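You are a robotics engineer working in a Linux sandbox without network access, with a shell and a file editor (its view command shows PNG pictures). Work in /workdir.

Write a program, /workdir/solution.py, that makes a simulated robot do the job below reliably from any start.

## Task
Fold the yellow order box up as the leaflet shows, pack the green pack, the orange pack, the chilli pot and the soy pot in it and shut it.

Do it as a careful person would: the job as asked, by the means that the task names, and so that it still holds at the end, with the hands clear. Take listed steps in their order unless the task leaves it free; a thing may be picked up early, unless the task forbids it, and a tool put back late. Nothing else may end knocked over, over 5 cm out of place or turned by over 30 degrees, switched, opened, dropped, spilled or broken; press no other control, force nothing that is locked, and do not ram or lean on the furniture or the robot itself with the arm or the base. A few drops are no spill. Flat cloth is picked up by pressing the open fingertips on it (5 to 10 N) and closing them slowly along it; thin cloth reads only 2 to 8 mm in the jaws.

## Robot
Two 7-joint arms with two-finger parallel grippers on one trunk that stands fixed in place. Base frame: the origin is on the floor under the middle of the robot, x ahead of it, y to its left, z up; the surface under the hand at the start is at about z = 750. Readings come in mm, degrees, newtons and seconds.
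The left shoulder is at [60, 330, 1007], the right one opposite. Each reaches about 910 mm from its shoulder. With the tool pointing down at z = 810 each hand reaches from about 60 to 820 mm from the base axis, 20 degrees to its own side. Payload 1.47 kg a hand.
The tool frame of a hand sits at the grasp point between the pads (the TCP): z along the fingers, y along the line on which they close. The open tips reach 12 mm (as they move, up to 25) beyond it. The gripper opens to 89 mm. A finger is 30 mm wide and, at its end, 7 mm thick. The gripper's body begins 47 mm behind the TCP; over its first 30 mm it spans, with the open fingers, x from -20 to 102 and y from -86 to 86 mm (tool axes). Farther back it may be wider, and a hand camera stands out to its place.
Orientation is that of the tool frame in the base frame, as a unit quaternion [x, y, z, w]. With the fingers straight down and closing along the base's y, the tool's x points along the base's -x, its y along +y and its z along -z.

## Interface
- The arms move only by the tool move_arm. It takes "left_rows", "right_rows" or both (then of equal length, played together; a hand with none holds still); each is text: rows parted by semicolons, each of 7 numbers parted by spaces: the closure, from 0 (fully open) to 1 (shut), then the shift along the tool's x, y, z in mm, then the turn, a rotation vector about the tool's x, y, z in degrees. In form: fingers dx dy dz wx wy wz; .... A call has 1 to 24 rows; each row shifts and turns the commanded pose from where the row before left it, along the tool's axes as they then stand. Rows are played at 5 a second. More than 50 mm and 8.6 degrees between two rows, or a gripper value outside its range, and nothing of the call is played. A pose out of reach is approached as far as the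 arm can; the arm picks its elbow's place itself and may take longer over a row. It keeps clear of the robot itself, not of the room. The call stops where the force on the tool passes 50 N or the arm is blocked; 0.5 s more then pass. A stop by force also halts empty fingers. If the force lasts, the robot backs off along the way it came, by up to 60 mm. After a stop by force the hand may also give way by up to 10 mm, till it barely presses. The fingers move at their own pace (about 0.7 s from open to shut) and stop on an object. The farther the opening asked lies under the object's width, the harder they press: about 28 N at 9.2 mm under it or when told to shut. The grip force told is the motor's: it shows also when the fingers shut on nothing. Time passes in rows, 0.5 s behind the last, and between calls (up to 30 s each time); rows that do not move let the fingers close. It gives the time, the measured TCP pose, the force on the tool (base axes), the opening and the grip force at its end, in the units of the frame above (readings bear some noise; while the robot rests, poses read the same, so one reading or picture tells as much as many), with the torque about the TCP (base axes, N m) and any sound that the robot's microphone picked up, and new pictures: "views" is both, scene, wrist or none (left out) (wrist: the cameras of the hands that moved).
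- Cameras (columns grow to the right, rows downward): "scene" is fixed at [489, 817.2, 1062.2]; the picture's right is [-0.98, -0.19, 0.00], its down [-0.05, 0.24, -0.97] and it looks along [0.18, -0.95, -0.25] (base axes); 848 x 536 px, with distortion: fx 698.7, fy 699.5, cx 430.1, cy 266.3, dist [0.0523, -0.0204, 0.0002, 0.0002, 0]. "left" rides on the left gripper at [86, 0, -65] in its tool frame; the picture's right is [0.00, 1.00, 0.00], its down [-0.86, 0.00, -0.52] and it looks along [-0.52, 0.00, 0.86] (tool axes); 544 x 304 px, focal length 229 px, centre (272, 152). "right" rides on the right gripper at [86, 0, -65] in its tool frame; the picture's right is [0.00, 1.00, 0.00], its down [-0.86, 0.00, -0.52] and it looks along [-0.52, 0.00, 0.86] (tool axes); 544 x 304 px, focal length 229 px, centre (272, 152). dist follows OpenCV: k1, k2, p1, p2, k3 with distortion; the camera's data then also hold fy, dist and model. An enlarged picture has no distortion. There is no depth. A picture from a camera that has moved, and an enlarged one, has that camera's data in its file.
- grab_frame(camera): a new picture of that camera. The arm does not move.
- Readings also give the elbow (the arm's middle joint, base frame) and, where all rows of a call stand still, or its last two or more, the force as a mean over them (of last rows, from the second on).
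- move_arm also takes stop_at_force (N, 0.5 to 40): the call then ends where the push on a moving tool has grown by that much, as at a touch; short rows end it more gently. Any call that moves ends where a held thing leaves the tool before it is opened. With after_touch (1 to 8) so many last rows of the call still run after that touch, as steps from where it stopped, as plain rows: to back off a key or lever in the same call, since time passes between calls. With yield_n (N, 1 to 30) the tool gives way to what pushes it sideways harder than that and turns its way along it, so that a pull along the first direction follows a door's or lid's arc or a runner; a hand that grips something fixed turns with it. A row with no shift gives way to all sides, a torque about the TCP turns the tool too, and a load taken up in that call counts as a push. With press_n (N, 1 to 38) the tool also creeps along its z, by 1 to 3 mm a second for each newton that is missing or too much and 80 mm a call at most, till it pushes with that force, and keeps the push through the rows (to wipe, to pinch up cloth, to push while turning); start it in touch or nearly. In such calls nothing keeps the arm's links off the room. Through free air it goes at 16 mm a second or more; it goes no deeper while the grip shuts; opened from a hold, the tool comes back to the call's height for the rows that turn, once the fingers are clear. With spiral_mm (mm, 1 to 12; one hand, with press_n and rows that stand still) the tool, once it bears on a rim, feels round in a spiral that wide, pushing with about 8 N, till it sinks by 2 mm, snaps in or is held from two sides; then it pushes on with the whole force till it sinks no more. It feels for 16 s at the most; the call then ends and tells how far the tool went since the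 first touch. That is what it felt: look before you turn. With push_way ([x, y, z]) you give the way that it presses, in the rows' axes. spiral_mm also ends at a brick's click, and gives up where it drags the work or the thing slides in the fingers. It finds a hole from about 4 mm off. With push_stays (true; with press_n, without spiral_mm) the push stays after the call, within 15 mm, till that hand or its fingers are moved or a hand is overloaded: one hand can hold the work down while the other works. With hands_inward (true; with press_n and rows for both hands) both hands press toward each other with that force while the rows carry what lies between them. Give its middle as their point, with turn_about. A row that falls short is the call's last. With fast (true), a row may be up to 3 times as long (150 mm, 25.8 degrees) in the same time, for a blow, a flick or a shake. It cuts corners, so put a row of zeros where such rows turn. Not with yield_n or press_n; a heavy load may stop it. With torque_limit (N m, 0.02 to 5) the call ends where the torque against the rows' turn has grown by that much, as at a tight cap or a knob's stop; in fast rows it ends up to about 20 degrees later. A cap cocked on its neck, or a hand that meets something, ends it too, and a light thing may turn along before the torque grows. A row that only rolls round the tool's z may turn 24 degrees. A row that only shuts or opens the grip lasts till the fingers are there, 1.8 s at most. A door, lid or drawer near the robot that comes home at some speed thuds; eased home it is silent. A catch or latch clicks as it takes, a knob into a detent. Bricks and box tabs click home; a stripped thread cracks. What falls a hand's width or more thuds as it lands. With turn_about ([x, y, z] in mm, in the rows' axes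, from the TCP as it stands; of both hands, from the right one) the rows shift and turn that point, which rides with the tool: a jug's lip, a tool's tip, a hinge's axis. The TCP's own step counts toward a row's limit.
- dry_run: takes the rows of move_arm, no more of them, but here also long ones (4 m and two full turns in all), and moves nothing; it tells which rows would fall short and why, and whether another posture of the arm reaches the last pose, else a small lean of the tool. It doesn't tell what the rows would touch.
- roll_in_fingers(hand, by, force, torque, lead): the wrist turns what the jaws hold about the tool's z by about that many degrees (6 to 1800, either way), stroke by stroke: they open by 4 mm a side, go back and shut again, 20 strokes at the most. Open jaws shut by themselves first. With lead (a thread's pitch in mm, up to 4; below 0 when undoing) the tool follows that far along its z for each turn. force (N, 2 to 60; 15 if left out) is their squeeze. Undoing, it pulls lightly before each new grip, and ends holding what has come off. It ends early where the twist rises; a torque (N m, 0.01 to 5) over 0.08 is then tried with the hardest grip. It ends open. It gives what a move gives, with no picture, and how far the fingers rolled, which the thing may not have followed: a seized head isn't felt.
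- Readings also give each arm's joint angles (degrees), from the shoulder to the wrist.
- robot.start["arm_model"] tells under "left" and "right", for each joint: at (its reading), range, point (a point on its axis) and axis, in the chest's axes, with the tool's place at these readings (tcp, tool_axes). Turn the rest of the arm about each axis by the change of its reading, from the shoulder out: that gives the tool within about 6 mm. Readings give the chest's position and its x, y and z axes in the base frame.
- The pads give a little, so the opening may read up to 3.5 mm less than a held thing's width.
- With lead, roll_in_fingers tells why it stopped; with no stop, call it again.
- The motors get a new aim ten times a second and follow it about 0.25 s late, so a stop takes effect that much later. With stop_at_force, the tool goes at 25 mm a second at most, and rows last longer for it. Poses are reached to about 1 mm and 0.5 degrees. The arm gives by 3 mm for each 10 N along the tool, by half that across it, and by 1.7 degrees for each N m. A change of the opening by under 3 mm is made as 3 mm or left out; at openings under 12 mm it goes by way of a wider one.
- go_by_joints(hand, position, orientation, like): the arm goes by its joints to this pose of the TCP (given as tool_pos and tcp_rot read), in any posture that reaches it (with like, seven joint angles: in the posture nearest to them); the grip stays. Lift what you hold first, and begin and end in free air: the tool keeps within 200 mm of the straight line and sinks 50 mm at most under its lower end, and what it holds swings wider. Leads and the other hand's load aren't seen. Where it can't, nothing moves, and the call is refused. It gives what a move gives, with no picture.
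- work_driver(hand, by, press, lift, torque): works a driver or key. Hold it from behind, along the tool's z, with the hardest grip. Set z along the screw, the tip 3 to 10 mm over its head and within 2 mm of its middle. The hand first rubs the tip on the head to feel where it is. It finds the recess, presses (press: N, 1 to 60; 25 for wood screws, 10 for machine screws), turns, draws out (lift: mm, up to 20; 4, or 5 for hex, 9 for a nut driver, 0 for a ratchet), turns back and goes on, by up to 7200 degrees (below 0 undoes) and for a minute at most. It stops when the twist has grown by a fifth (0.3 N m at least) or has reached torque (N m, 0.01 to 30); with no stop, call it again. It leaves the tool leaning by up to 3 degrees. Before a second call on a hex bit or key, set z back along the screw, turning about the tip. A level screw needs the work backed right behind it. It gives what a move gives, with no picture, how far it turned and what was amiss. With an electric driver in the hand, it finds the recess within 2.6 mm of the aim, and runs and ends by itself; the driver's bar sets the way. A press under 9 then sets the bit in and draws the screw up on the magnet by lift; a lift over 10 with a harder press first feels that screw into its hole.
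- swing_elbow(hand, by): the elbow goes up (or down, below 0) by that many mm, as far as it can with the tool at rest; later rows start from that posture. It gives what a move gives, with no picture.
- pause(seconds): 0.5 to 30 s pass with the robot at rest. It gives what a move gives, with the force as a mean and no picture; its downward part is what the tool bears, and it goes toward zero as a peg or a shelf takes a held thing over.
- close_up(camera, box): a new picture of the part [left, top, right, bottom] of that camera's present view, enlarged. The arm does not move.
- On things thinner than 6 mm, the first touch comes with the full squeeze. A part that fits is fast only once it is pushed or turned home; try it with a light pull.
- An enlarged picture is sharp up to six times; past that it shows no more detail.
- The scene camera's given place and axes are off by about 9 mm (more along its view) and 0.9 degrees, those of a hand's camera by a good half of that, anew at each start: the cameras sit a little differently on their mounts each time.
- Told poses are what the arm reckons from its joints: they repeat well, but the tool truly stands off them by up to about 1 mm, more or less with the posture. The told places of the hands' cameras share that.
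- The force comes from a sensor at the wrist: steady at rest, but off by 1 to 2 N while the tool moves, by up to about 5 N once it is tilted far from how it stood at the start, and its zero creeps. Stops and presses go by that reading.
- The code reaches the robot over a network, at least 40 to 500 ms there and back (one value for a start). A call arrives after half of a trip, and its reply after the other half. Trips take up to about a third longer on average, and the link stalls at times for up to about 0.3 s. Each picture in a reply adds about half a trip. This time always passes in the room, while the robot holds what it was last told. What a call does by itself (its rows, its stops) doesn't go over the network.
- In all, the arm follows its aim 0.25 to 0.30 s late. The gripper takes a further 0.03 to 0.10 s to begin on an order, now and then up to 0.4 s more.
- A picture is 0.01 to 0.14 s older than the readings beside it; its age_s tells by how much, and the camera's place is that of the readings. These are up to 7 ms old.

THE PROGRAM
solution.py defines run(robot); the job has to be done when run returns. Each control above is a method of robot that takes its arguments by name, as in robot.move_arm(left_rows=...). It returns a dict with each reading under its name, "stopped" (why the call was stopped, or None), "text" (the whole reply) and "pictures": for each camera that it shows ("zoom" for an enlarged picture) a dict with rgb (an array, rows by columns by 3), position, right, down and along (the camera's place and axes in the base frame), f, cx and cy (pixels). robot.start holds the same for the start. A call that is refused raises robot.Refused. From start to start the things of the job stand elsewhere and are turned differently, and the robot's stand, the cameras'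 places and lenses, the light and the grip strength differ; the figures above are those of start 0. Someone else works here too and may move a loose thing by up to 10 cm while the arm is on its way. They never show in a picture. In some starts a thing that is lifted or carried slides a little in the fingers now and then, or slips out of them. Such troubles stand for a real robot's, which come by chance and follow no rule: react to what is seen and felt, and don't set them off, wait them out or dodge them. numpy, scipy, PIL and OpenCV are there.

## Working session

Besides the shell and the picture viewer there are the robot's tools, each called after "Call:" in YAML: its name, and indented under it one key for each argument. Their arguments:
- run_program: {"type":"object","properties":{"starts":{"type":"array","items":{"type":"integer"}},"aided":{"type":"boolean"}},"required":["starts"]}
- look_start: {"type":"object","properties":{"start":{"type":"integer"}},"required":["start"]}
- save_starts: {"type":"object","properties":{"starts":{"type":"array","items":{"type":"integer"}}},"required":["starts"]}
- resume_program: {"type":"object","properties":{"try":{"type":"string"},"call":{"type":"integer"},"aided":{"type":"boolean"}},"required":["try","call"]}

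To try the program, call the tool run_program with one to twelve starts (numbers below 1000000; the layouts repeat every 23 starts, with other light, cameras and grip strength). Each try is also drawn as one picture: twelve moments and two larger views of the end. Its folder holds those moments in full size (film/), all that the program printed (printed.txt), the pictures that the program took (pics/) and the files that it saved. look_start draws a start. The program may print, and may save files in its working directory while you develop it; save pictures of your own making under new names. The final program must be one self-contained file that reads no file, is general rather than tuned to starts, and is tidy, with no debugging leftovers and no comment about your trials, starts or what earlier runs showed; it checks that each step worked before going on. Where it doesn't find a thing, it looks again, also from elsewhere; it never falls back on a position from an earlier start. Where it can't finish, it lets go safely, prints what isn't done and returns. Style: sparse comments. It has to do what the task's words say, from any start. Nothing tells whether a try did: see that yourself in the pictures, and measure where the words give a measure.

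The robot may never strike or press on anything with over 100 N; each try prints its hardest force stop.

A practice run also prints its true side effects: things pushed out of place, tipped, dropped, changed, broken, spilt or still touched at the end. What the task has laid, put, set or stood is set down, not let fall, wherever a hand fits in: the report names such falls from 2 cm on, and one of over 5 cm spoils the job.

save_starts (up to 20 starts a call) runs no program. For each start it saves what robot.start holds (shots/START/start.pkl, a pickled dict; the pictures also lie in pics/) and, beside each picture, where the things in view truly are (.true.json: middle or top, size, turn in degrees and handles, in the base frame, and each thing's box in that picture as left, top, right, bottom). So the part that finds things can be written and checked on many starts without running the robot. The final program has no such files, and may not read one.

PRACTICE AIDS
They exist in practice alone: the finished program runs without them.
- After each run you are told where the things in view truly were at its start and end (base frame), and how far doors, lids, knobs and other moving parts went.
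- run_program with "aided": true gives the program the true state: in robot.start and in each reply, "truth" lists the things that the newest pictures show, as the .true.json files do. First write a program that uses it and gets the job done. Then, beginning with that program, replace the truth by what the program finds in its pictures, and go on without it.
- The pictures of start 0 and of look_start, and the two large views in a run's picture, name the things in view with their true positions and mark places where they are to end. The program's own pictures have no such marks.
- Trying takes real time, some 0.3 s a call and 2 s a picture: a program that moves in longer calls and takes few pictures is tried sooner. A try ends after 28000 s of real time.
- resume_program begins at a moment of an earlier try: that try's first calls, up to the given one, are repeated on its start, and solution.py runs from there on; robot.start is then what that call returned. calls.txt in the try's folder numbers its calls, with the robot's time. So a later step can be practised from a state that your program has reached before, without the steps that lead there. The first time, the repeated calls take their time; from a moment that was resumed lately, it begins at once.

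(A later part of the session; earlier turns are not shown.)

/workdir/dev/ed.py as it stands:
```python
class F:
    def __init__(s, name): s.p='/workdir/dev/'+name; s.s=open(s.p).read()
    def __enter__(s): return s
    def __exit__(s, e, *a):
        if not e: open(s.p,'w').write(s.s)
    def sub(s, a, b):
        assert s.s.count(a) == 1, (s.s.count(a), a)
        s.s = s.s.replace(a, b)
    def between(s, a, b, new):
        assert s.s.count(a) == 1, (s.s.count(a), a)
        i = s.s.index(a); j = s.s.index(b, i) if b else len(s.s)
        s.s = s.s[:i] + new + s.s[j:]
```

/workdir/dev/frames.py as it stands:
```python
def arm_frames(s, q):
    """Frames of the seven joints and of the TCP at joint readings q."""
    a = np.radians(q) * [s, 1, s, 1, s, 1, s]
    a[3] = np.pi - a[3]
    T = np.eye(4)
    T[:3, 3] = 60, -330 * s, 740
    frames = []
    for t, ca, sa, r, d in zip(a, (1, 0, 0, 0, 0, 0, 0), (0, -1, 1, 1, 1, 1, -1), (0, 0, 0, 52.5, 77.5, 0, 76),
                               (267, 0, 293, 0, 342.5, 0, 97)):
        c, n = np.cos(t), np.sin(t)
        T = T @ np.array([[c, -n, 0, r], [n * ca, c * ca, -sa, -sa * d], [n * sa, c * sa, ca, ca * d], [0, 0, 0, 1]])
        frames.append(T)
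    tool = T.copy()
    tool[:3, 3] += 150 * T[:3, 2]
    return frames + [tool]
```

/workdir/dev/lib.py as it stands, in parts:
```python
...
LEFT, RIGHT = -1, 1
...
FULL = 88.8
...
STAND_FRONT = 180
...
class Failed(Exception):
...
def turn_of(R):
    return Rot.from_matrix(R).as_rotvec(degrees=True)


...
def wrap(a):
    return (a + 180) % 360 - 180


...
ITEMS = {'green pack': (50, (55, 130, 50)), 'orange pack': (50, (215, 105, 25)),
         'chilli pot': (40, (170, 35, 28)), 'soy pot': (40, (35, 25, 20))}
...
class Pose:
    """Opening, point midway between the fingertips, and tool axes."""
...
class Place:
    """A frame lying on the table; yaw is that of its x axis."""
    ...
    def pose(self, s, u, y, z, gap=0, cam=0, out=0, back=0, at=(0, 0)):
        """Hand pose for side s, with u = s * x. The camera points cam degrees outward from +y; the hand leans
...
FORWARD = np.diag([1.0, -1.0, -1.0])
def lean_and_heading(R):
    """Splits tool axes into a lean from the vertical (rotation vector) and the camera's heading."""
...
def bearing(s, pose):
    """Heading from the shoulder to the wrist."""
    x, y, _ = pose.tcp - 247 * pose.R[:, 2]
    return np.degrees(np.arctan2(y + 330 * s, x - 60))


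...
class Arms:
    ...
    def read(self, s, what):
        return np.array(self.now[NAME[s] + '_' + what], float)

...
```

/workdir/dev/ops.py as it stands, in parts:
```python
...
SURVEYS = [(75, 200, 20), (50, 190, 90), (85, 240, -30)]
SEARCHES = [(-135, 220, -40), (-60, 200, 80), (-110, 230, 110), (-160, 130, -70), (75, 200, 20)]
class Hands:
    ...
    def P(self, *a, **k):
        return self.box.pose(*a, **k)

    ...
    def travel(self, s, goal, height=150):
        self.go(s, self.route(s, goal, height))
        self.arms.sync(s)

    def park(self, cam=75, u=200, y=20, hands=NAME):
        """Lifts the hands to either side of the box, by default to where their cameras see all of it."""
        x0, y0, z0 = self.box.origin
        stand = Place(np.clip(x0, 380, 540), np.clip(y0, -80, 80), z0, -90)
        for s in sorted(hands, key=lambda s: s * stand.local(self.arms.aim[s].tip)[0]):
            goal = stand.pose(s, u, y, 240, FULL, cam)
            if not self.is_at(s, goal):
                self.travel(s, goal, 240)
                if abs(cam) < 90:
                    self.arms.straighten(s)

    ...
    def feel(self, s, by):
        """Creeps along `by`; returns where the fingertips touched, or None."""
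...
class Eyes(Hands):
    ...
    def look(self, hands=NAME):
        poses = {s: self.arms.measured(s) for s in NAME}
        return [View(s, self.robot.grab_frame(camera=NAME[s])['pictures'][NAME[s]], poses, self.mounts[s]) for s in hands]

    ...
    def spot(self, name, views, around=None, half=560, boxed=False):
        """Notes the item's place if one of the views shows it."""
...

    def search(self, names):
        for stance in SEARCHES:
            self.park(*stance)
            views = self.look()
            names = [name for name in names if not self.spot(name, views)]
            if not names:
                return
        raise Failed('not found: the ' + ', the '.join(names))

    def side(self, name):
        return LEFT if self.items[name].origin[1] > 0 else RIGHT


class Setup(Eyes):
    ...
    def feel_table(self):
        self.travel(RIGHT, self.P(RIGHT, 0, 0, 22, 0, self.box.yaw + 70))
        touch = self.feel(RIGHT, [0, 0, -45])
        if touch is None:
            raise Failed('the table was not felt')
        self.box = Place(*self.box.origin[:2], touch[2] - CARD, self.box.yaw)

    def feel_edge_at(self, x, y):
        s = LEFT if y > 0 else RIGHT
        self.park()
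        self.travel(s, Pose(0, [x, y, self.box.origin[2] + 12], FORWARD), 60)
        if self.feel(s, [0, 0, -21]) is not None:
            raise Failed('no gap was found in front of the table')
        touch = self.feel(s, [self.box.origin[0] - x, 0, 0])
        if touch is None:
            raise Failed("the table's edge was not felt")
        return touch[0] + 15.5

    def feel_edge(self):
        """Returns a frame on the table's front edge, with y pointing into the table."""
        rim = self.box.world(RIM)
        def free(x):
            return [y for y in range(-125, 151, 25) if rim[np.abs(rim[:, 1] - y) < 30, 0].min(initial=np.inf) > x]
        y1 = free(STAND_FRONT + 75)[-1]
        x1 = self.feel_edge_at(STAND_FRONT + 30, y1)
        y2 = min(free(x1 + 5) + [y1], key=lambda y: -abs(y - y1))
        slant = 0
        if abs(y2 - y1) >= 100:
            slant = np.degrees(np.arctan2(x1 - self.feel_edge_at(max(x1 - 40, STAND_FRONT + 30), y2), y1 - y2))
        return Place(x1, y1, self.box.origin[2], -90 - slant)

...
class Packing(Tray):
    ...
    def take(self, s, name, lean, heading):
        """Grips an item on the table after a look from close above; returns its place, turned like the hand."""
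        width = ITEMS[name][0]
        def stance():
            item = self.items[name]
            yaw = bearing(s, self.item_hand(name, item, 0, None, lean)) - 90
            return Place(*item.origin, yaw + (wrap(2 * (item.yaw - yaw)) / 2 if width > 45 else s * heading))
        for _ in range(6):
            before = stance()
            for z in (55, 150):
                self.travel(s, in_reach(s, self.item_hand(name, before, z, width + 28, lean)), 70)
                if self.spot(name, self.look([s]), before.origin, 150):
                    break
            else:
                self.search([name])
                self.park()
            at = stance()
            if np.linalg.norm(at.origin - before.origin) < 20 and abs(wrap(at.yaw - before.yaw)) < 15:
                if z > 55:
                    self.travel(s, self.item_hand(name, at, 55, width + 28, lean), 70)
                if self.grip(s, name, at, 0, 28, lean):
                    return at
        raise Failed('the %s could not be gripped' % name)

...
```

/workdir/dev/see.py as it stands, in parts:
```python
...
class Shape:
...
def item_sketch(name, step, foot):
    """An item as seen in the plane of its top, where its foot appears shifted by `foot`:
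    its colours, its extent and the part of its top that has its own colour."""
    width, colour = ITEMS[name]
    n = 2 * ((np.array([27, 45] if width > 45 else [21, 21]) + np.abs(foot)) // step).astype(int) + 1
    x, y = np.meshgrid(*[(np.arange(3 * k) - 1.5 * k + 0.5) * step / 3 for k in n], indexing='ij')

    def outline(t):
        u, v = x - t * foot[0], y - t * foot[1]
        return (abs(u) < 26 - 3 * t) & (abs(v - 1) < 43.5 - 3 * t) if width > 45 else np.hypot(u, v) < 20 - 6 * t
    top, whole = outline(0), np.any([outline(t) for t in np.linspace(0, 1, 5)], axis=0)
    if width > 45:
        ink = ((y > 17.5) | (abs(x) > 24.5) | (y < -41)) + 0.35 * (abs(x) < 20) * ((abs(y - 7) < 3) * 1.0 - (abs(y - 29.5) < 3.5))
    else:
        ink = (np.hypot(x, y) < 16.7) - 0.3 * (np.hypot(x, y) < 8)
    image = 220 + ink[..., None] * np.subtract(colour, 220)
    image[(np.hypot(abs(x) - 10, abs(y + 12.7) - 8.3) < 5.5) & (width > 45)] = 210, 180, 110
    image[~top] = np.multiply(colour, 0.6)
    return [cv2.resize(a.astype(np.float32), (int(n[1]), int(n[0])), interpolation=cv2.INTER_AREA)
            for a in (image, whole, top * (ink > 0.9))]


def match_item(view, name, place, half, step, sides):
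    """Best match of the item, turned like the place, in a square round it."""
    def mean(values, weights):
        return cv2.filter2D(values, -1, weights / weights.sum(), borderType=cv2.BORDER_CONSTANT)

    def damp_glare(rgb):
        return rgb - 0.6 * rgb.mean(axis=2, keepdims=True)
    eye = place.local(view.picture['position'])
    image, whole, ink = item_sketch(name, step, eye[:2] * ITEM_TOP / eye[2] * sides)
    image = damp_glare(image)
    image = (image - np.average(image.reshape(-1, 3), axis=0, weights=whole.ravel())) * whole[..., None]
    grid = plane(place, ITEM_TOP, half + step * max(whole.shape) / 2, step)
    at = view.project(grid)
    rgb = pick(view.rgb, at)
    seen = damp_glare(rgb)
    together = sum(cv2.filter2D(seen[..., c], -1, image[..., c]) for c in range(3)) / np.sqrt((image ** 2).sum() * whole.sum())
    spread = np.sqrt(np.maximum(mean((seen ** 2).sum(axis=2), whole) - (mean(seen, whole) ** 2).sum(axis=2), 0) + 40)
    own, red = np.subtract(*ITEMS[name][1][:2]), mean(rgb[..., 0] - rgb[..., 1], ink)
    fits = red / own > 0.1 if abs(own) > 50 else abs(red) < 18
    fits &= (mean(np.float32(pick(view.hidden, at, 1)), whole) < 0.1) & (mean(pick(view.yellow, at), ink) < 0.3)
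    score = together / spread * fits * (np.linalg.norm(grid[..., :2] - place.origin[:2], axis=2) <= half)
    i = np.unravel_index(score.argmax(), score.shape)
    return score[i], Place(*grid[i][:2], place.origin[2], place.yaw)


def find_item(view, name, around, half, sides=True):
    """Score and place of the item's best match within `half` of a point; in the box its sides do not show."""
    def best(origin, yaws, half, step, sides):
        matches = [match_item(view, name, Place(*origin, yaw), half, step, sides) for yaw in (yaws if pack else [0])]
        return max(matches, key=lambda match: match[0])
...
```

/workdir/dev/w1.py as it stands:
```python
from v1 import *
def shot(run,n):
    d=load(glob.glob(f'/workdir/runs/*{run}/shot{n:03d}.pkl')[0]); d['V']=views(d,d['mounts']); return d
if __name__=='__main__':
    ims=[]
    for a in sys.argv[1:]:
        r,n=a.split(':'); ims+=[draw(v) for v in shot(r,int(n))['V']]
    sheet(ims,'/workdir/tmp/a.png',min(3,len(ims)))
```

Call:
run_program:
  starts: [0,7,16,19,21]
  aided: true

```text
start 0: the program ran to its end; ended at 1167 s after 440 calls; force stops 0; side effects: none; picture: runs/036_start0/film.png
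truly, at the start (base frame, mm): yellow order box middle [614.0, -117.0, 751.0], turned 16.0 degrees; green pack middle [527.0, 298.0, 764.0], turned -103.0 degrees; yellow order box inside top [613.0, -113.0, 752.0], turned 16.0 degrees; orange pack middle [521.0, -351.0, 764.0], turned -71.0 degrees; chilli pot middle [666.0, 297.0, 764.0], turned -119.0 degrees; soy pot middle [667.0, -305.0, 764.0], turned -76.0 degrees; yellow order box left inner wall middle [434.0, -170.0, 751.0], turned to 0.0 degrees (shut 90.0, open 0.0); yellow order box left wall top middle [463.0, -161.0, 751.0], turned to 0.0 degrees (shut 90.0, open 0.0); yellow order box left outer wall middle [493.0, -153.0, 751.0], turned to -0.0 degrees (shut 90.0, open 0.0); yellow order box left front ear middle [522.0, -233.0, 751.0], turned to -0.0 degrees (shut 90.0, open 0.0); yellow order box left back ear middle [474.0, -69.0, 751.0], turned to 0.0 degrees (shut 90.0, open 0.0); yellow order box front wall middle [639.0, -200.0, 751.0], turned to 0.0 degrees (shut 90.0, open 0.0); yellow order box left lid wing middle [458.0, 20.0, 751.0], turned to 0.0 degrees (shut 90.0, open 0.0); yellow order box back wall middle [590.0, -33.0, 751.0], turned to -0.0 degrees (shut 90.0, open 0.0); yellow order box tuck flap middle [542.0, 129.0, 751.0], turned to -0.0 degrees (shut 90.0, open 0.0); yellow order box lid middle [566.0, 49.0, 751.0], turned to 0.0 degrees (shut 90.0, open 0.0)
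truly, at the end (base frame, mm): yellow order box right wall top middle [481.0, -110.0, 808.0], turned to 94.3 degrees (shut 90.0, open 0.0); yellow order box left wall top middle [484.0, 83.0, 808.0], turned to 94.9 degrees (shut 90.0, open 0.0); yellow order box right outer wall middle [481.0, -112.0, 780.0], turned to 89.6 degrees (shut 90.0, open 0.0); yellow order box right lid wing middle [480.0, -101.0, 785.0], turned to 96.6 degrees (shut 90.0, open 0.0); yellow order box left outer wall middle [484.0, 85.0, 780.0], turned to 89.6 degrees (shut 90.0, open 0.0); yellow order box right inner wall middle [481.0, -107.0, 780.0], turned to 85.0 degrees (shut 90.0, open 0.0); yellow order box left lid wing middle [483.0, 72.0, 785.0], turned to 103.2 degrees (shut 90.0, open 0.0); yellow order box left inner wall middle [484.0, 80.0, 780.0], turned to 84.6 degrees (shut 90.0, open 0.0); yellow order box lid middle [483.0, -13.0, 806.0], turned to 91.0 degrees (shut 90.0, open 0.0); yellow order box back wall middle [541.0, -14.0, 780.0], turned to 91.1 degrees (shut 90.0, open 0.0); yellow order box front wall middle [424.0, -12.0, 779.0], turned to 89.3 degrees (shut 90.0, open 0.0)
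truly, parts that move: yellow order box left inner wall turns from 90 (shut) to 0 (open) degrees: 0 at the start, 0 to 99.9 on the way, 84.6 at the end; yellow order box left wall top turns from 90 (shut) to 0 (open) degrees: 0 at the start, 0 to 103.3 on the way, 94.9 at the end; yellow order box left outer wall turns from 90 (shut) to 0 (open) degrees: -0 at the start, -0 to 90.4 on the way, 89.6 at the end; yellow order box left front ear turns from 90 (shut) to 0 (open) degrees: -0 at the start, -0.2 to 161.4 on the way, 89.5 at the end; yellow order box left back ear turns from 90 (shut) to 0 (open) degrees: 0 at the start, -65.8 to 151.2 on the way, 89.5 at the end; yellow order box front wall turns from 90 (shut) to 0 (open) degrees: 0 at the start, 0 to 137 on the way, 89.3 at the end; yellow order box left lid wing turns from 90 (shut) to 0 (open) degrees: 0 at the start, 0 to 172 on the way, 103.2 at the end; yellow order box back wall turns from 90 (shut) to 0 (open) degrees: -0 at the start, -0 to 163.7 on the way, 91.1 at the end
The box is folded, packed and shut.

start 7: the program ran to its end; ended at 152 s after 49 calls; force stops 0; side effects: none; picture: runs/036_start7/film.png
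truly, at the start (base frame, mm): yellow order box middle [404.0, 35.0, 751.0], turned -91.0 degrees; green pack middle [376.0, 365.0, 764.0], turned -74.0 degrees; yellow order box inside top [408.0, 35.0, 752.0], turned -91.0 degrees; orange pack middle [400.0, -248.0, 764.0], turned -84.0 degrees; chilli pot middle [490.0, 389.0, 764.0], turned -97.0 degrees; soy pot middle [499.0, -221.0, 764.0], turned -116.0 degrees; yellow order box right inner wall middle [401.0, -153.0, 751.0], turned to 0.0 degrees (shut 90.0, open 0.0); yellow order box right wall top middle [401.0, -123.0, 751.0], turned to 0.0 degrees (shut 90.0, open 0.0); yellow order box right outer wall middle [402.0, -92.0, 751.0], turned to -0.0 degrees (shut 90.0, open 0.0); yellow order box right back ear middle [487.0, -88.0, 751.0], turned to 0.0 degrees (shut 90.0, open 0.0); yellow order box right front ear middle [316.0, -85.0, 751.0], turned to -0.0 degrees (shut 90.0, open 0.0); yellow order box right lid wing middle [577.0, -79.0, 751.0], turned to 0.0 degrees (shut 90.0, open 0.0); yellow order box back wall middle [491.0, 33.0, 751.0], turned to -0.0 degrees (shut 90.0, open 0.0); yellow order box left inner wall middle [407.0, 223.0, 751.0], turned to 0.0 degrees (shut 90.0, open 0.0); yellow order box left wall top middle [406.0, 193.0, 751.0], turned to 0.0 degrees (shut 90.0, open 0.0); yellow order box left outer wall middle [406.0, 162.0, 751.0], turned to -0.0 degrees (shut 90.0, open 0.0)
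truly, at the end (base frame, mm): yellow order box middle [404.0, 35.0, 751.0], turned -91.0 degrees; green pack middle [376.0, 365.0, 764.0], turned -74.0 degrees; yellow order box inside top [408.0, 35.0, 752.0], turned -91.0 degrees; orange pack middle [400.0, -248.0, 764.0], turned -84.0 degrees; chilli pot middle [490.0, 389.0, 764.0], turned -97.0 degrees; soy pot middle [499.0, -221.0, 764.0], turned -116.0 degrees; yellow order box left inner wall middle [407.0, 223.0, 751.0], turned to -0.0 degrees (shut 90.0, open 0.0); yellow order box left wall top middle [406.0, 193.0, 751.0], turned to -0.0 degrees (shut 90.0, open 0.0); yellow order box left outer wall middle [406.0, 162.0, 751.0], turned to 0.0 degrees (shut 90.0, open 0.0); yellow order box left back ear middle [491.0, 155.0, 751.0], turned to 0.0 degrees (shut 90.0, open 0.0); yellow order box right front ear middle [316.0, -85.0, 751.0], turned to 0.0 degrees (shut 90.0, open 0.0); yellow order box left front ear middle [320.0, 158.0, 751.0], turned to 0.0 degrees (shut 90.0, open 0.0); yellow order box left lid wing middle [581.0, 143.0, 751.0], turned to 0.0 degrees (shut 90.0, open 0.0); yellow order box right wall top middle [401.0, -123.0, 751.0], turned to -0.0 degrees (shut 90.0, open 0.0); yellow order box right inner wall middle [401.0, -153.0, 751.0], turned to -0.0 degrees (shut 90.0, open 0.0); yellow order box right outer wall middle [402.0, -92.0, 751.0], turned to 0.0 degrees (shut 90.0, open 0.0)
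truly, parts that move: yellow order box right inner wall turns from 90 (shut) to 0 (open) degrees: 0 at the start, 0 to 0 on the way, -0 at the end; yellow order box right wall top turns from 90 (shut) to 0 (open) degrees: 0 at the start, 0 to 0 on the way, -0 at the end; yellow order box right outer wall turns from 90 (shut) to 0 (open) degrees: -0 at the start, -0 to -0 on the way, 0 at the end; yellow order box right back ear turns from 90 (shut) to 0 (open) degrees: 0 at the start, 0 to 0 on the way, 0 at the end; yellow order box right front ear turns from 90 (shut) to 0 (open) degrees: -0 at the start, -0 to -0 on the way, 0 at the end; yellow order box right lid wing turns from 90 (shut) to 0 (open) degrees: 0 at the start, 0 to 0 on the way, 0 at the end; yellow order box back wall turns from 90 (shut) to 0 (open) degrees: -0 at the start, -0 to -0 on the way, -0 at the end; yellow order box left inner wall turns from 90 (shut) to 0 (open) degrees: 0 at the start, 0 to 0 on the way, -0 at the end
Stopped: the right hand was stopped: stopped in row 17 (right hand): the arm was blocked (forearm on something outside); the commanded pose is now the measured one. Not done: laying the blank at the table's edge; raising the front and back walls; turning the ears in; rolling the side walls in; packing; folding the lid's flaps; shutting the lid; .

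start 16: the program ran to its end; ended at 1183 s after 428 calls; force stops 0; side effects: none; picture: runs/036_start16/film.png
truly, at the start (base frame, mm): yellow order box middle [590.0, -25.0, 751.0], turned -124.0 degrees; green pack middle [600.0, 264.0, 764.0], turned -64.0 degrees; yellow order box inside top [594.0, -27.0, 752.0], turned -124.0 degrees; orange pack middle [606.0, -394.0, 764.0], turned -101.0 degrees; chilli pot middle [692.0, 256.0, 764.0], turned -91.0 degrees; soy pot middle [705.0, -406.0, 764.0], turned -98.0 degrees; yellow order box right front ear middle [451.0, -77.0, 751.0], turned to -0.0 degrees (shut 90.0, open 0.0); yellow order box right inner wall middle [485.0, -180.0, 751.0], turned to 0.0 degrees (shut 90.0, open 0.0); yellow order box right wall top middle [502.0, -155.0, 751.0], turned to 0.0 degrees (shut 90.0, open 0.0); yellow order box right outer wall middle [519.0, -130.0, 751.0], turned to -0.0 degrees (shut 90.0, open 0.0); yellow order box right back ear middle [593.0, -173.0, 751.0], turned to 0.0 degrees (shut 90.0, open 0.0); yellow order box front wall middle [519.0, 24.0, 751.0], turned to 0.0 degrees (shut 90.0, open 0.0)
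truly, at the end (base frame, mm): yellow order box left wall top middle [544.0, 75.0, 808.0], turned to 88.4 degrees (shut 90.0, open 0.0); yellow order box right wall top middle [534.0, -117.0, 808.0], turned to 90.9 degrees (shut 90.0, open 0.0); yellow order box left outer wall middle [544.0, 77.0, 780.0], turned to 89.5 degrees (shut 90.0, open 0.0); yellow order box left lid wing middle [542.0, 65.0, 785.0], turned to 100.4 degrees (shut 90.0, open 0.0); yellow order box right outer wall middle [534.0, -119.0, 780.0], turned to 89.6 degrees (shut 90.0, open 0.0); yellow order box right lid wing middle [534.0, -108.0, 785.0], turned to 96.9 degrees (shut 90.0, open 0.0); yellow order box left inner wall middle [544.0, 72.0, 780.0], turned to 90.9 degrees (shut 90.0, open 0.0); yellow order box right inner wall middle [535.0, -115.0, 780.0], turned to 89.2 degrees (shut 90.0, open 0.0); yellow order box lid middle [539.0, -21.0, 806.0], turned to 91.1 degrees (shut 90.0, open 0.0); yellow order box back wall middle [597.0, -24.0, 780.0], turned to 91.0 degrees (shut 90.0, open 0.0); yellow order box front wall middle [480.0, -18.0, 779.0], turned to 89.3 degrees (shut 90.0, open 0.0); yellow order box tuck flap middle [482.0, -18.0, 778.0], turned to 88.5 degrees (shut 90.0, open 0.0)
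truly, parts that move: yellow order box right front ear turns from 90 (shut) to 0 (open) degrees: -0 at the start, -0 to 159.3 on the way, 89.5 at the end; yellow order box right inner wall turns from 90 (shut) to 0 (open) degrees: 0 at the start, -0.1 to 90.7 on the way, 89.2 at the end; yellow order box right wall top turns from 90 (shut) to 0 (open) degrees: 0 at the start, -0.2 to 102.6 on the way, 90.9 at the end; yellow order box right outer wall turns from 90 (shut) to 0 (open) degrees: -0 at the start, -0 to 90.4 on the way, 89.6 at the end; yellow order box right back ear turns from 90 (shut) to 0 (open) degrees: 0 at the start, -71.9 to 151.2 on the way, 89.5 at the end; yellow order box front wall turns from 90 (shut) to 0 (open) degrees: 0 at the start, 0 to 132.5 on the way, 89.3 at the end; yellow order box right lid wing turns from 90 (shut) to 0 (open) degrees: 0 at the start, 0 to 172 on the way, 96.9 at the end; yellow order box back wall turns from 90 (shut) to 0 (open) degrees: -0 at the start, -0 to 165 on the way, 91 at the end
The box is folded, packed and shut.

start 19: the program ran to its end; ended at 1105 s after 418 calls; force stops 0; side effects: none; picture: runs/036_start19/film.png
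truly, at the start (base frame, mm): yellow order box middle [620.0, -182.0, 751.0], turned -89.0 degrees; green pack middle [575.0, 209.0, 764.0], turned -76.0 degrees; yellow order box inside top [624.0, -182.0, 752.0], turned -89.0 degrees; orange pack middle [612.0, -455.0, 764.0], turned -99.0 degrees; chilli pot middle [718.0, 188.0, 764.0], turned -61.0 degrees; soy pot middle [729.0, -454.0, 764.0], turned -87.0 degrees; yellow order box right front ear middle [537.0, -306.0, 751.0], turned to -0.0 degrees (shut 90.0, open 0.0); yellow order box right inner wall middle [624.0, -370.0, 751.0], turned to 0.0 degrees (shut 90.0, open 0.0); yellow order box right wall top middle [624.0, -340.0, 751.0], turned to 0.0 degrees (shut 90.0, open 0.0); yellow order box right outer wall middle [623.0, -309.0, 751.0], turned to -0.0 degrees (shut 90.0, open 0.0); yellow order box front wall middle [533.0, -184.0, 751.0], turned to 0.0 degrees (shut 90.0, open 0.0); yellow order box right back ear middle [708.0, -302.0, 751.0], turned to 0.0 degrees (shut 90.0, open 0.0); yellow order box back wall middle [707.0, -180.0, 751.0], turned to -0.0 degrees (shut 90.0, open 0.0); yellow order box left front ear middle [532.0, -63.0, 751.0], turned to -0.0 degrees (shut 90.0, open 0.0); yellow order box right lid wing middle [797.0, -289.0, 751.0], turned to 0.0 degrees (shut 90.0, open 0.0); yellow order box left outer wall middle [617.0, -55.0, 751.0], turned to -0.0 degrees (shut 90.0, open 0.0)
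truly, at the end (base frame, mm): yellow order box right wall top middle [535.0, -115.0, 808.0], turned to 92.6 degrees (shut 90.0, open 0.0); yellow order box left wall top middle [540.0, 77.0, 808.0], turned to 89.9 degrees (shut 90.0, open 0.0); yellow order box right outer wall middle [535.0, -118.0, 780.0], turned to 89.5 degrees (shut 90.0, open 0.0); yellow order box left outer wall middle [540.0, 79.0, 780.0], turned to 89.5 degrees (shut 90.0, open 0.0); yellow order box right lid wing middle [534.0, -107.0, 785.0], turned to 96.2 degrees (shut 90.0, open 0.0); yellow order box left lid wing middle [539.0, 66.0, 785.0], turned to 103.2 degrees (shut 90.0, open 0.0); yellow order box left inner wall middle [540.0, 74.0, 780.0], turned to 89.4 degrees (shut 90.0, open 0.0); yellow order box right inner wall middle [535.0, -112.0, 780.0], turned to 86.7 degrees (shut 90.0, open 0.0); yellow order box lid middle [538.0, -19.0, 806.0], turned to 91.3 degrees (shut 90.0, open 0.0); yellow order box back wall middle [596.0, -21.0, 780.0], turned to 90.8 degrees (shut 90.0, open 0.0); yellow order box front wall middle [479.0, -17.0, 779.0], turned to 89.3 degrees (shut 90.0, open 0.0)
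truly, parts that move: yellow order box right front ear turns from 90 (shut) to 0 (open) degrees: -0 at the start, -0.1 to 161.7 on the way, 89.5 at the end; yellow order box right inner wall turns from 90 (shut) to 0 (open) degrees: 0 at the start, -0.1 to 104.5 on the way, 86.7 at the end; yellow order box right wall top turns from 90 (shut) to 0 (open) degrees: 0 at the start, -0.2 to 101 on the way, 92.6 at the end; yellow order box right outer wall turns from 90 (shut) to 0 (open) degrees: -0 at the start, -0 to 90.4 on the way, 89.5 at the end; yellow order box front wall turns from 90 (shut) to 0 (open) degrees: 0 at the start, 0 to 136.1 on the way, 89.3 at the end; yellow order box right back ear turns from 90 (shut) to 0 (open) degrees: 0 at the start, -73.3 to 149.2 on the way, 89.5 at the end; yellow order box back wall turns from 90 (shut) to 0 (open) degrees: -0 at the start, -0 to 165.1 on the way, 90.8 at the end; yellow order box left front ear turns from 90 (shut) to 0 (open) degrees: -0 at the start, -0.1 to 162.5 on the way, 89.5 at the end
The box is folded, packed and shut.

start 21: the program ran to its end; ended at 1232 s after 478 calls; force stops 0; side effects: none; picture: runs/036_start21/film.png
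truly, at the start (base frame, mm): yellow order box middle [439.0, 115.0, 751.0], turned -92.0 degrees; green pack middle [419.0, 393.0, 764.0], turned -101.0 degrees; yellow order box inside top [443.0, 115.0, 752.0], turned -92.0 degrees; orange pack middle [437.0, -202.0, 764.0], turned -70.0 degrees; chilli pot middle [557.0, 396.0, 764.0], turned -79.0 degrees; soy pot middle [549.0, -250.0, 764.0], turned -69.0 degrees; yellow order box right inner wall middle [432.0, -73.0, 751.0], turned to 0.0 degrees (shut 90.0, open 0.0); yellow order box right wall top middle [433.0, -43.0, 751.0], turned to 0.0 degrees (shut 90.0, open 0.0); yellow order box right outer wall middle [434.0, -12.0, 751.0], turned to -0.0 degrees (shut 90.0, open 0.0); yellow order box right back ear middle [520.0, -9.0, 751.0], turned to 0.0 degrees (shut 90.0, open 0.0); yellow order box right front ear middle [349.0, -4.0, 751.0], turned to -0.0 degrees (shut 90.0, open 0.0); yellow order box right lid wing middle [610.0, -2.0, 751.0], turned to 0.0 degrees (shut 90.0, open 0.0); yellow order box back wall middle [526.0, 112.0, 751.0], turned to -0.0 degrees (shut 90.0, open 0.0); yellow order box front wall middle [352.0, 118.0, 751.0], turned to 0.0 degrees (shut 90.0, open 0.0); yellow order box lid middle [611.0, 110.0, 751.0], turned to -0.0 degrees (shut 90.0, open 0.0); yellow order box tuck flap middle [694.0, 107.0, 751.0], turned to -0.0 degrees (shut 90.0, open 0.0)
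truly, at the end (base frame, mm): yellow order box middle [471.0, 65.0, 751.0], turned -89.0 degrees; green pack middle [473.0, 107.0, 766.0], turned 92.0 degrees; yellow order box inside top [475.0, 65.0, 752.0], turned -89.0 degrees; orange pack middle [438.0, -308.0, 764.0], turned -70.0 degrees; chilli pot middle [557.0, 396.0, 764.0], turned -79.0 degrees; soy pot middle [548.0, -287.0, 764.0], turned -70.0 degrees; yellow order box left lid wing middle [528.0, 177.0, 867.0], turned to 0.0 degrees (shut 90.0, open 0.0); yellow order box right lid wing middle [533.0, -45.0, 867.0], turned to 0.1 degrees (shut 90.0, open 0.0); yellow order box tuck flap middle [531.0, 66.0, 948.0], turned to 0.5 degrees (shut 90.0, open 0.0); yellow order box right wall top middle [473.0, -31.0, 808.0], turned to 92.7 degrees (shut 90.0, open 0.0); yellow order box left wall top middle [468.0, 161.0, 808.0], turned to 96.0 degrees (shut 90.0, open 0.0); yellow order box lid middle [530.0, 66.0, 865.0], turned to 0.7 degrees (shut 90.0, open 0.0); yellow order box right outer wall middle [473.0, -34.0, 780.0], turned to 89.6 degrees (shut 90.0, open 0.0); yellow order box left outer wall middle [468.0, 163.0, 780.0], turned to 89.6 degrees (shut 90.0, open 0.0); yellow order box left back ear middle [502.0, 162.0, 778.0], turned to 89.5 degrees (shut 90.0, open 0.0); yellow order box right inner wall middle [473.0, -29.0, 780.0], turned to 87.8 degrees (shut 90.0, open 0.0)
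truly, parts that move: yellow order box right inner wall turns from 90 (shut) to 0 (open) degrees: 0 at the start, -0.1 to 88.1 on the way, 87.8 at the end; yellow order box right wall top turns from 90 (shut) to 0 (open) degrees: 0 at the start, -0.3 to 102 on the way, 92.7 at the end; yellow order box right outer wall turns from 90 (shut) to 0 (open) degrees: -0 at the start, -0.1 to 90.4 on the way, 89.6 at the end; yellow order box right back ear turns from 90 (shut) to 0 (open) degrees: 0 at the start, -66.1 to 149.7 on the way, 89.5 at the end; yellow order box right front ear turns from 90 (shut) to 0 (open) degrees: -0 at the start, -0 to 159 on the way, 89.5 at the end; yellow order box right lid wing turns from 90 (shut) to 0 (open) degrees: 0 at the start, 0 to 0.1 on the way, 0.1 at the end; yellow order box back wall turns from 90 (shut) to 0 (open) degrees: -0 at the start, -0 to 164.1 on the way, 89.1 at the end; yellow order box front wall turns from 90 (shut) to 0 (open) degrees: 0 at the start, 0 to 134.9 on the way, 89.1 at the end
Interrupted: the orange pack could not be gripped
Interrupted: the orange pack could not be gripped
Interrupted: the orange pack could not be gripped
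Interrupted: the orange pack could not be gripped
Interrupted: the orange pack could not be gripped
Stopped: the orange pack did not come to lie in its place. Not done: packing; folding the lid's flaps; shutting the lid; .
```

```bash
cd /workdir; ./S 036
```

```text
== 036_start0 440 DONE:   t 1165
   d d d bent 163/['164'] ears[84,84,80,76] lat21 lat21
== 036_start16 428 DONE:   t 1181
   d d d d bent 164/['165'] ears[86,84,78,80] lat20 lat20
   292 spot green pack 0.58 at [608. 404.] e [ 8. 57.] -44 tilt 0 z 764
== 036_start19 418 DONE:   t 1104
   d d d bent 164/['165'] ears[84,84,80,78] lat21 lat20
   277 pressed 13  J -72,-64,-24,116 0,-51,11,72 Ry -278 z 1160 1274 t 713
== 036_start21 478 end:   t 1232
   d d bent 164/['164'] ears[82,82,78,76] lat20 lat20
   309 spot orange pack 0.65 at [ 477. -255.] e [39. 53.] -112 tilt 0 z 764
   315 spot orange pack 0.65 at [ 475. -253.] e [37. 55.] -108 tilt 0 z 764
   317 spot orange pack 0.62 at [ 495. -287.] e [57. 21.] -176 tilt 0 z 764
   323 spot orange pack 0.65 at [ 476. -254.] e [38. 54.] -110 tilt 0 z 764
   324 INTERRUPTED the orange pack could not be gripped:  | box [ 0 -1  0] -1
   341 spot orange pack 0.65 at [ 476. -254.] e [38. 54.] -110 tilt 0 z 764
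   347 spot orange pack 0.65 at [ 475. -253.] e [37. 55.] -108 tilt 0 z 764
   349 spot orange pack 0.62 at [ 495. -288.] e [57. 20.] -178 tilt 0 z 764
== 036_start7 49 end:    t 152
   
   45 felt [229.5 149.4 741.1] [-  J 11,8,21,41 0,0,68,98 Ry -432 z 1267 1283 t 140
   STOP 48 stopped in row 17 (right hand): the arm was blocked (forearm on someth
   FAILED Failed('the right hand was stopped: stopped in row 17 (right hand): the arm was blocked (forearm on something outside); the commanded pose is n
   49 end  J 5,2,68,87 7,4,78,46 Ry -439 z 1301 1251 t 152
```

```bash
cd /workdir/dev; python3 w1.py 036_start21:309 036_start21:317 036_start16:292; cat > w5.py <<'E'
from w3 import *
exec(open('frames.py').read())
def ik(s,p):
    b=bearing(s,p); q0=np.array([s*b,-10,0,60,0,70,s*wrap(b-lean_and_heading(p.R)[1])])
    def f(x):
        q=np.insert(x,2,0); T=arm_frames(s,q)[-1]; return np.r_[T[:3,3]-p.tcp,5*turn_of(T[:3,:3].T@p.R)]
    r=least_squares(f,np.delete(q0,2)); q=np.insert(r.x,2,0); return q,arm_frames(s,q)[3][:3,3],r.cost
if __name__=='__main__':
  for x0 in (380,420,450,480):
    for y0 in (-80,35,80):
        print(x0,y0,[int(ik(1,Place(x0,y0,750,-90).pose(1,u,y,240,FULL,c))[1][1]) for c,u,y in SURVEYS+SEARCHES])
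E
python3 w5.py; grep -h 'Ry -4\|Ry -3[6-9]' ../runs/036*/log.txt | cut -c1-40,100- | head
```

```text
380 -80 [-341, -331, -334, -345, -332, -329, -394, -341]
380 35 [-349, -320, -373, -380, -326, -321, -385, -349]
380 80 [-342, -310, -374, -378, -316, -313, -365, -342]
420 -80 [-335, -325, -332, -339, -327, -327, -372, -335]
420 35 [-333, -308, -355, -359, -313, -311, -361, -333]
420 80 [-324, -296, -353, -356, -302, -301, -343, -324]
450 -80 [-331, -322, -331, -336, -324, -326, -358, -331]
450 35 [-322, -300, -343, -346, -305, -305, -345, -322]
450 80 [-312, -287, -340, -341, -293, -294, -328, -312]
480 -80 [-327, -319, -330, -333, -322, -326, -347, -327]
480 35 [-313, -293, -334, -335, -298, -300, -330, -313]
480 80 [-302, -278, -328, -329, -284, -287, -314, -302]
257 gripped: front=57 back=92 | box [ 1 z 1287 1194 t 687
261 under: front=44 back=90 | box [ 0 -21199 t 694
246 gripped: front=57 back=92 | box [1 087
250 under: front=44 | box [-1 -2 42] 1 t Ry -387 z 1275 1154 t 695
253 up: Rinner=5 Rtop=5 Router=87 Rfe=8824,-27 10,-31,16,49 Ry -373 z 1276 1255 t 701
402 wing pinched 7.2 27.9: Rwing=172 tuc 1237 1152 t 1118
412 SURVEY q 0.94 at [545. -21.] -92 lidLwing=104 | box [ 0 -2  0] 0 | J 4,-1,70,92 0,0,69,87 Ry -373 z 1238 1242 t 1141
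11 felt [ 620.3 -178.7  751.2] [0.3 0.  1280 1216 t 28
239 gripped: front=57 back=92 | box [ 0  z 1276 1145 t 636
243 under: front=45 | box [-1 -2 44] 1 t 1276 1154 t 643
```

View /workdir/tmp/a.png

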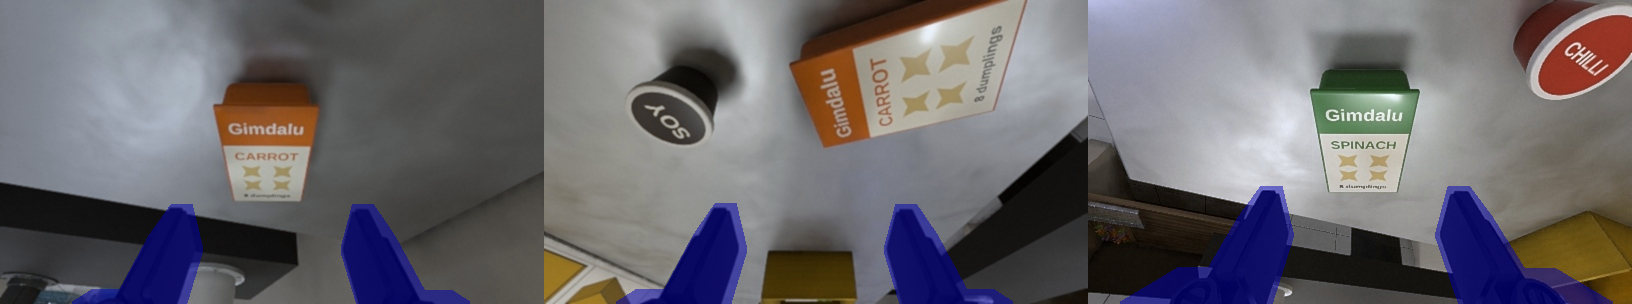

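```bash
cd /workdir/dev; ../L 036_start7 | cut -c1-30,60-170 | grep -v spot; sed -n 30,42p ../runs/036_start7/calls.txt | tr '\n' ';'; python3 - <<'E'
from ed import F
with F('see.py') as f:
    f.sub("its colours, its extent and the part of its top that has its own colour.","its colours, its extent, the part of its top that has its own colour, and a pack's stars and the label round them.")
    f.between("    image[(np.hypot(abs(x) - 10","    image[~top]","""    star = np.hypot(abs(x) - 10, abs(y + 12.7) - 8.3)
    image[(star < 5.5) & (width > 45)] = 210, 180, 110
""")
    f.sub("for a in (image, whole, top * (ink > 0.9))]","for a in (image, whole, top * (ink > 0.9), star < 4.5, (star > 8) & (star < 12))]")
    f.sub("image, whole, ink = item_sketch","image, whole, ink, stars, label = item_sketch")
    f.sub("    score = together / spread * fits *","""    if ITEMS[name][0] > 45:
        tan = (rgb[..., 0] - rgb[..., 2]) / (rgb.sum(axis=2) + 30)
        fits = fits * np.clip(0.6 + 12 * (mean(tan, stars) - mean(tan, label)), 0.6, 1)
    score = together / spread * fits *""")
    f.between("    def best(origin, yaws, half, step, sides):",None,'''    def best(places, turns, half, step):
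        matches = [match_item(view, name, Place(*place.origin, place.yaw + by), half, step, sides)
                   for place in places for by in (turns if pack else [0])]
        return max(matches, key=lambda match: match[0])
    pack = ITEMS[name][0] > 45
    rough = [match_item(view, name, Place(*around, yaw), half, 3 if pack else 2.5, False) for yaw in range(0, 360, 20 if pack else 360)]
    _, place = best([place for _, place in sorted(rough, key=lambda match: -match[0])[:8]], (-7, 0, 7), 10 if pack else 24, 2)
    return best([place], range(-6, 7, 2), 4, 1)
''')
E
cat > w2.py <<'E'
from w1 import *
import re,os
from multiprocessing import Pool
def one(r):
    seen=set(); out=[]; t0=time.time()
    for l in open(r+'/log.txt'):
        m=re.match(r'(\d+) spot (\w+ \w+) ([\d.]+)',l)
        if not m or int(m[1])>390 or KIND not in m[2]: continue
        k,n=int(m[1]),m[2]
        if not os.path.exists(r+'/shot%03d.pkl'%k) : continue
        d=shot(r.split('/')[-1],k); T=d['T'].get(n)
        if not T: continue
        boxed=T['centre'][2]>765; key=(n,round(float(m[3]),1),boxed,len(d['V']))
        if key in seen: continue
        seen.add(key)
        a=([*d['box'][:2],d['box'][2]+2],90) if boxed else ([560,0,d['box'][2]],560) if len(d['V'])>1 else ([*T['centre'][:2],d['box'][2]],150)
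        sc,p=max((find_item(v,n,*a,not boxed) for v in d['V']),key=lambda m:m[0])
        out.append((n[0].upper() if boxed else n[0],k,float(m[3])*100,float(sc)*100,int(np.linalg.norm(p.origin[:2]-T['centre'][:2]))))
    return r[-8:]+' %ds '%(time.time()-t0)+' '.join('%s%d:%d>%d/%d'%o for o in out)
KIND=sys.argv[1]
with Pool(2) as P: print('\n'.join(P.map(one,[r for run in sys.argv[2:] for r in sorted(glob.glob(f'/workdir/runs/{run}*'))])))
E
OMP_NUM_THREADS=1 python3 w2.py pack 035 036
```

```text
## finding the blank and the t
12 felt [399.1  39.9 751.8] [0 J 1,0,68,89 9,-6,36,32 -395 z 1297 1255 t 35
31 CALIBRATED q 0.96 [[-0.6, 14.6, -4.1, 9.5, 1.0, -3.1, 0.3]] | box [0 0 0] -0 | J 2,0,69,88 1,0,68,99 -382 z 1261 1255 t 81
## laying the blank at the tab
45 felt [229.5 149.4 741.1] [--0 | J 11,8,21,41 0,0,68,98 -432 z 1267 1283 t 140
STOP 48 stopped in row 17 (rig (forearm on someth
FAILED Failed('the right hand 7 (right hand): the arm was blocked (forearm on something outside); the commanded pose is now the measured one'
49 end | box [0 0 0] -0 | J 5, 1251 t 152
30 81.9 s grab_frame;31 83.7 s grab_frame;32 97.3 s move_arm;33 100.7 s move_arm;34 106.3 s move_arm;35 109.7 s move_arm;36 109.9 s grab_frame;37 110.3 s grab_frame;38 116.1 s move_arm;39 119.5 s move_arm;40 125.1 s move_arm;41 128.5 s move_arm;42 133.7 s move_arm;5_start0 16s g33:41>74/1 g36:79>62/2 g57:85>85/1 o66:80>80/1 o84:86>84/2 G324:81>79/1 O351:83>81/2
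_start16 13s g55:78>77/0 g73:84>80/0 o73:86>84/2 g259:57>76/1 G277:82>80/1 o279:74>73/1 O293:83>82/3
_start19 16s g55:78>79/1 g73:42>73/0 o73:85>83/2 g77:86>85/2 G295:81>80/2 o297:74>73/1 O311:82>80/3
_start21 0s 
5_start3 14s g53:74>73/0 o61:73>72/1 g87:85>84/2 o87:86>85/1 g319:77>77/2 G334:82>81/0 o336:77>76/1 O350:84>82/2
5_start7 0s 
6_start0 21s g37:39>73/1 g41:79>62/3 g65:84>84/0 o74:81>80/1 g94:35>29/60 o94:85>84/1 G323:81>79/2 O340:83>81/2
_start16 13s g60:78>76/1 g80:84>82/0 o80:85>84/2 g292:57>75/1 G309:82>81/0 o311:72>72/1 O325:84>82/1
_start19 16s g58:78>79/2 g78:42>74/0 o78:85>83/2 g83:86>82/2 G302:81>79/2 o304:74>73/1 O318:83>80/3
_start21 27s g58:84>83/2 o67:81>80/1 g87:85>84/1 o87:86>84/2 G306:81>79/2 o309:65>80/1 o317:62>76/2 o319:39>80/2 o328:17>41/545 o334:85>84/2 o361:12>41/548
6_start7 0s 
```

```bash
cd /workdir/dev; python3 - <<'E'
from ed import F
with F('ops.py') as f:
    f.sub("np.clip(x0, 380, 540)","np.clip(x0, 450, 540)")
    f.between("    def search(self, names):","    def side(","""    def search(self, names):
        for stance in SEARCHES:
            if names:
                self.park(*stance)
                views = self.look()
                names = [name for name in names if not self.spot(name, views)]
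        if names:
            raise Failed('not found: the ' + ', the '.join(names))
        self.park()

""")
    f.sub("                self.search([name])\n                self.park()\n            at","                self.search([name])\n            at")
    f.sub("                self.search([name])\n                self.park()\n                continue","                self.search([name])\n                continue")
    f.between("        s = LEFT if y > 0 else RIGHT\n        self.park()","        if touch is None:\n            raise Failed(\"the table's edge","""        self.travel(LEFT, Pose(0, [x, y, self.box.origin[2] + 12], FORWARD), 60)
        if self.feel(LEFT, [0, 0, -21]) is not None:
            raise Failed('no gap was found in front of the table')
        touch = self.feel(LEFT, [self.box.origin[0] - x, 0, 0])
""")
    f.sub("            return [y for y in range(-125, 151, 25) if","            return [y for y in range(175, int(self.arms.aim[RIGHT].tip[1]) + 110, -25) if")
    f.sub("y1 = free(STAND_FRONT + 75)[-1]","y1 = (free(STAND_FRONT + 75) + [175])[0]")
    f.sub("y2 = min(free(x1 + 5) + [y1], key=lambda y: -abs(y - y1))","y2 = max(min(free(x1 + 5) + [y1]), -75)")
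    f.sub("if abs(y2 - y1) >= 100:","if y1 - y2 >= 100:")
E
cd ..; ./mkdev
```

```text
(no output)
```

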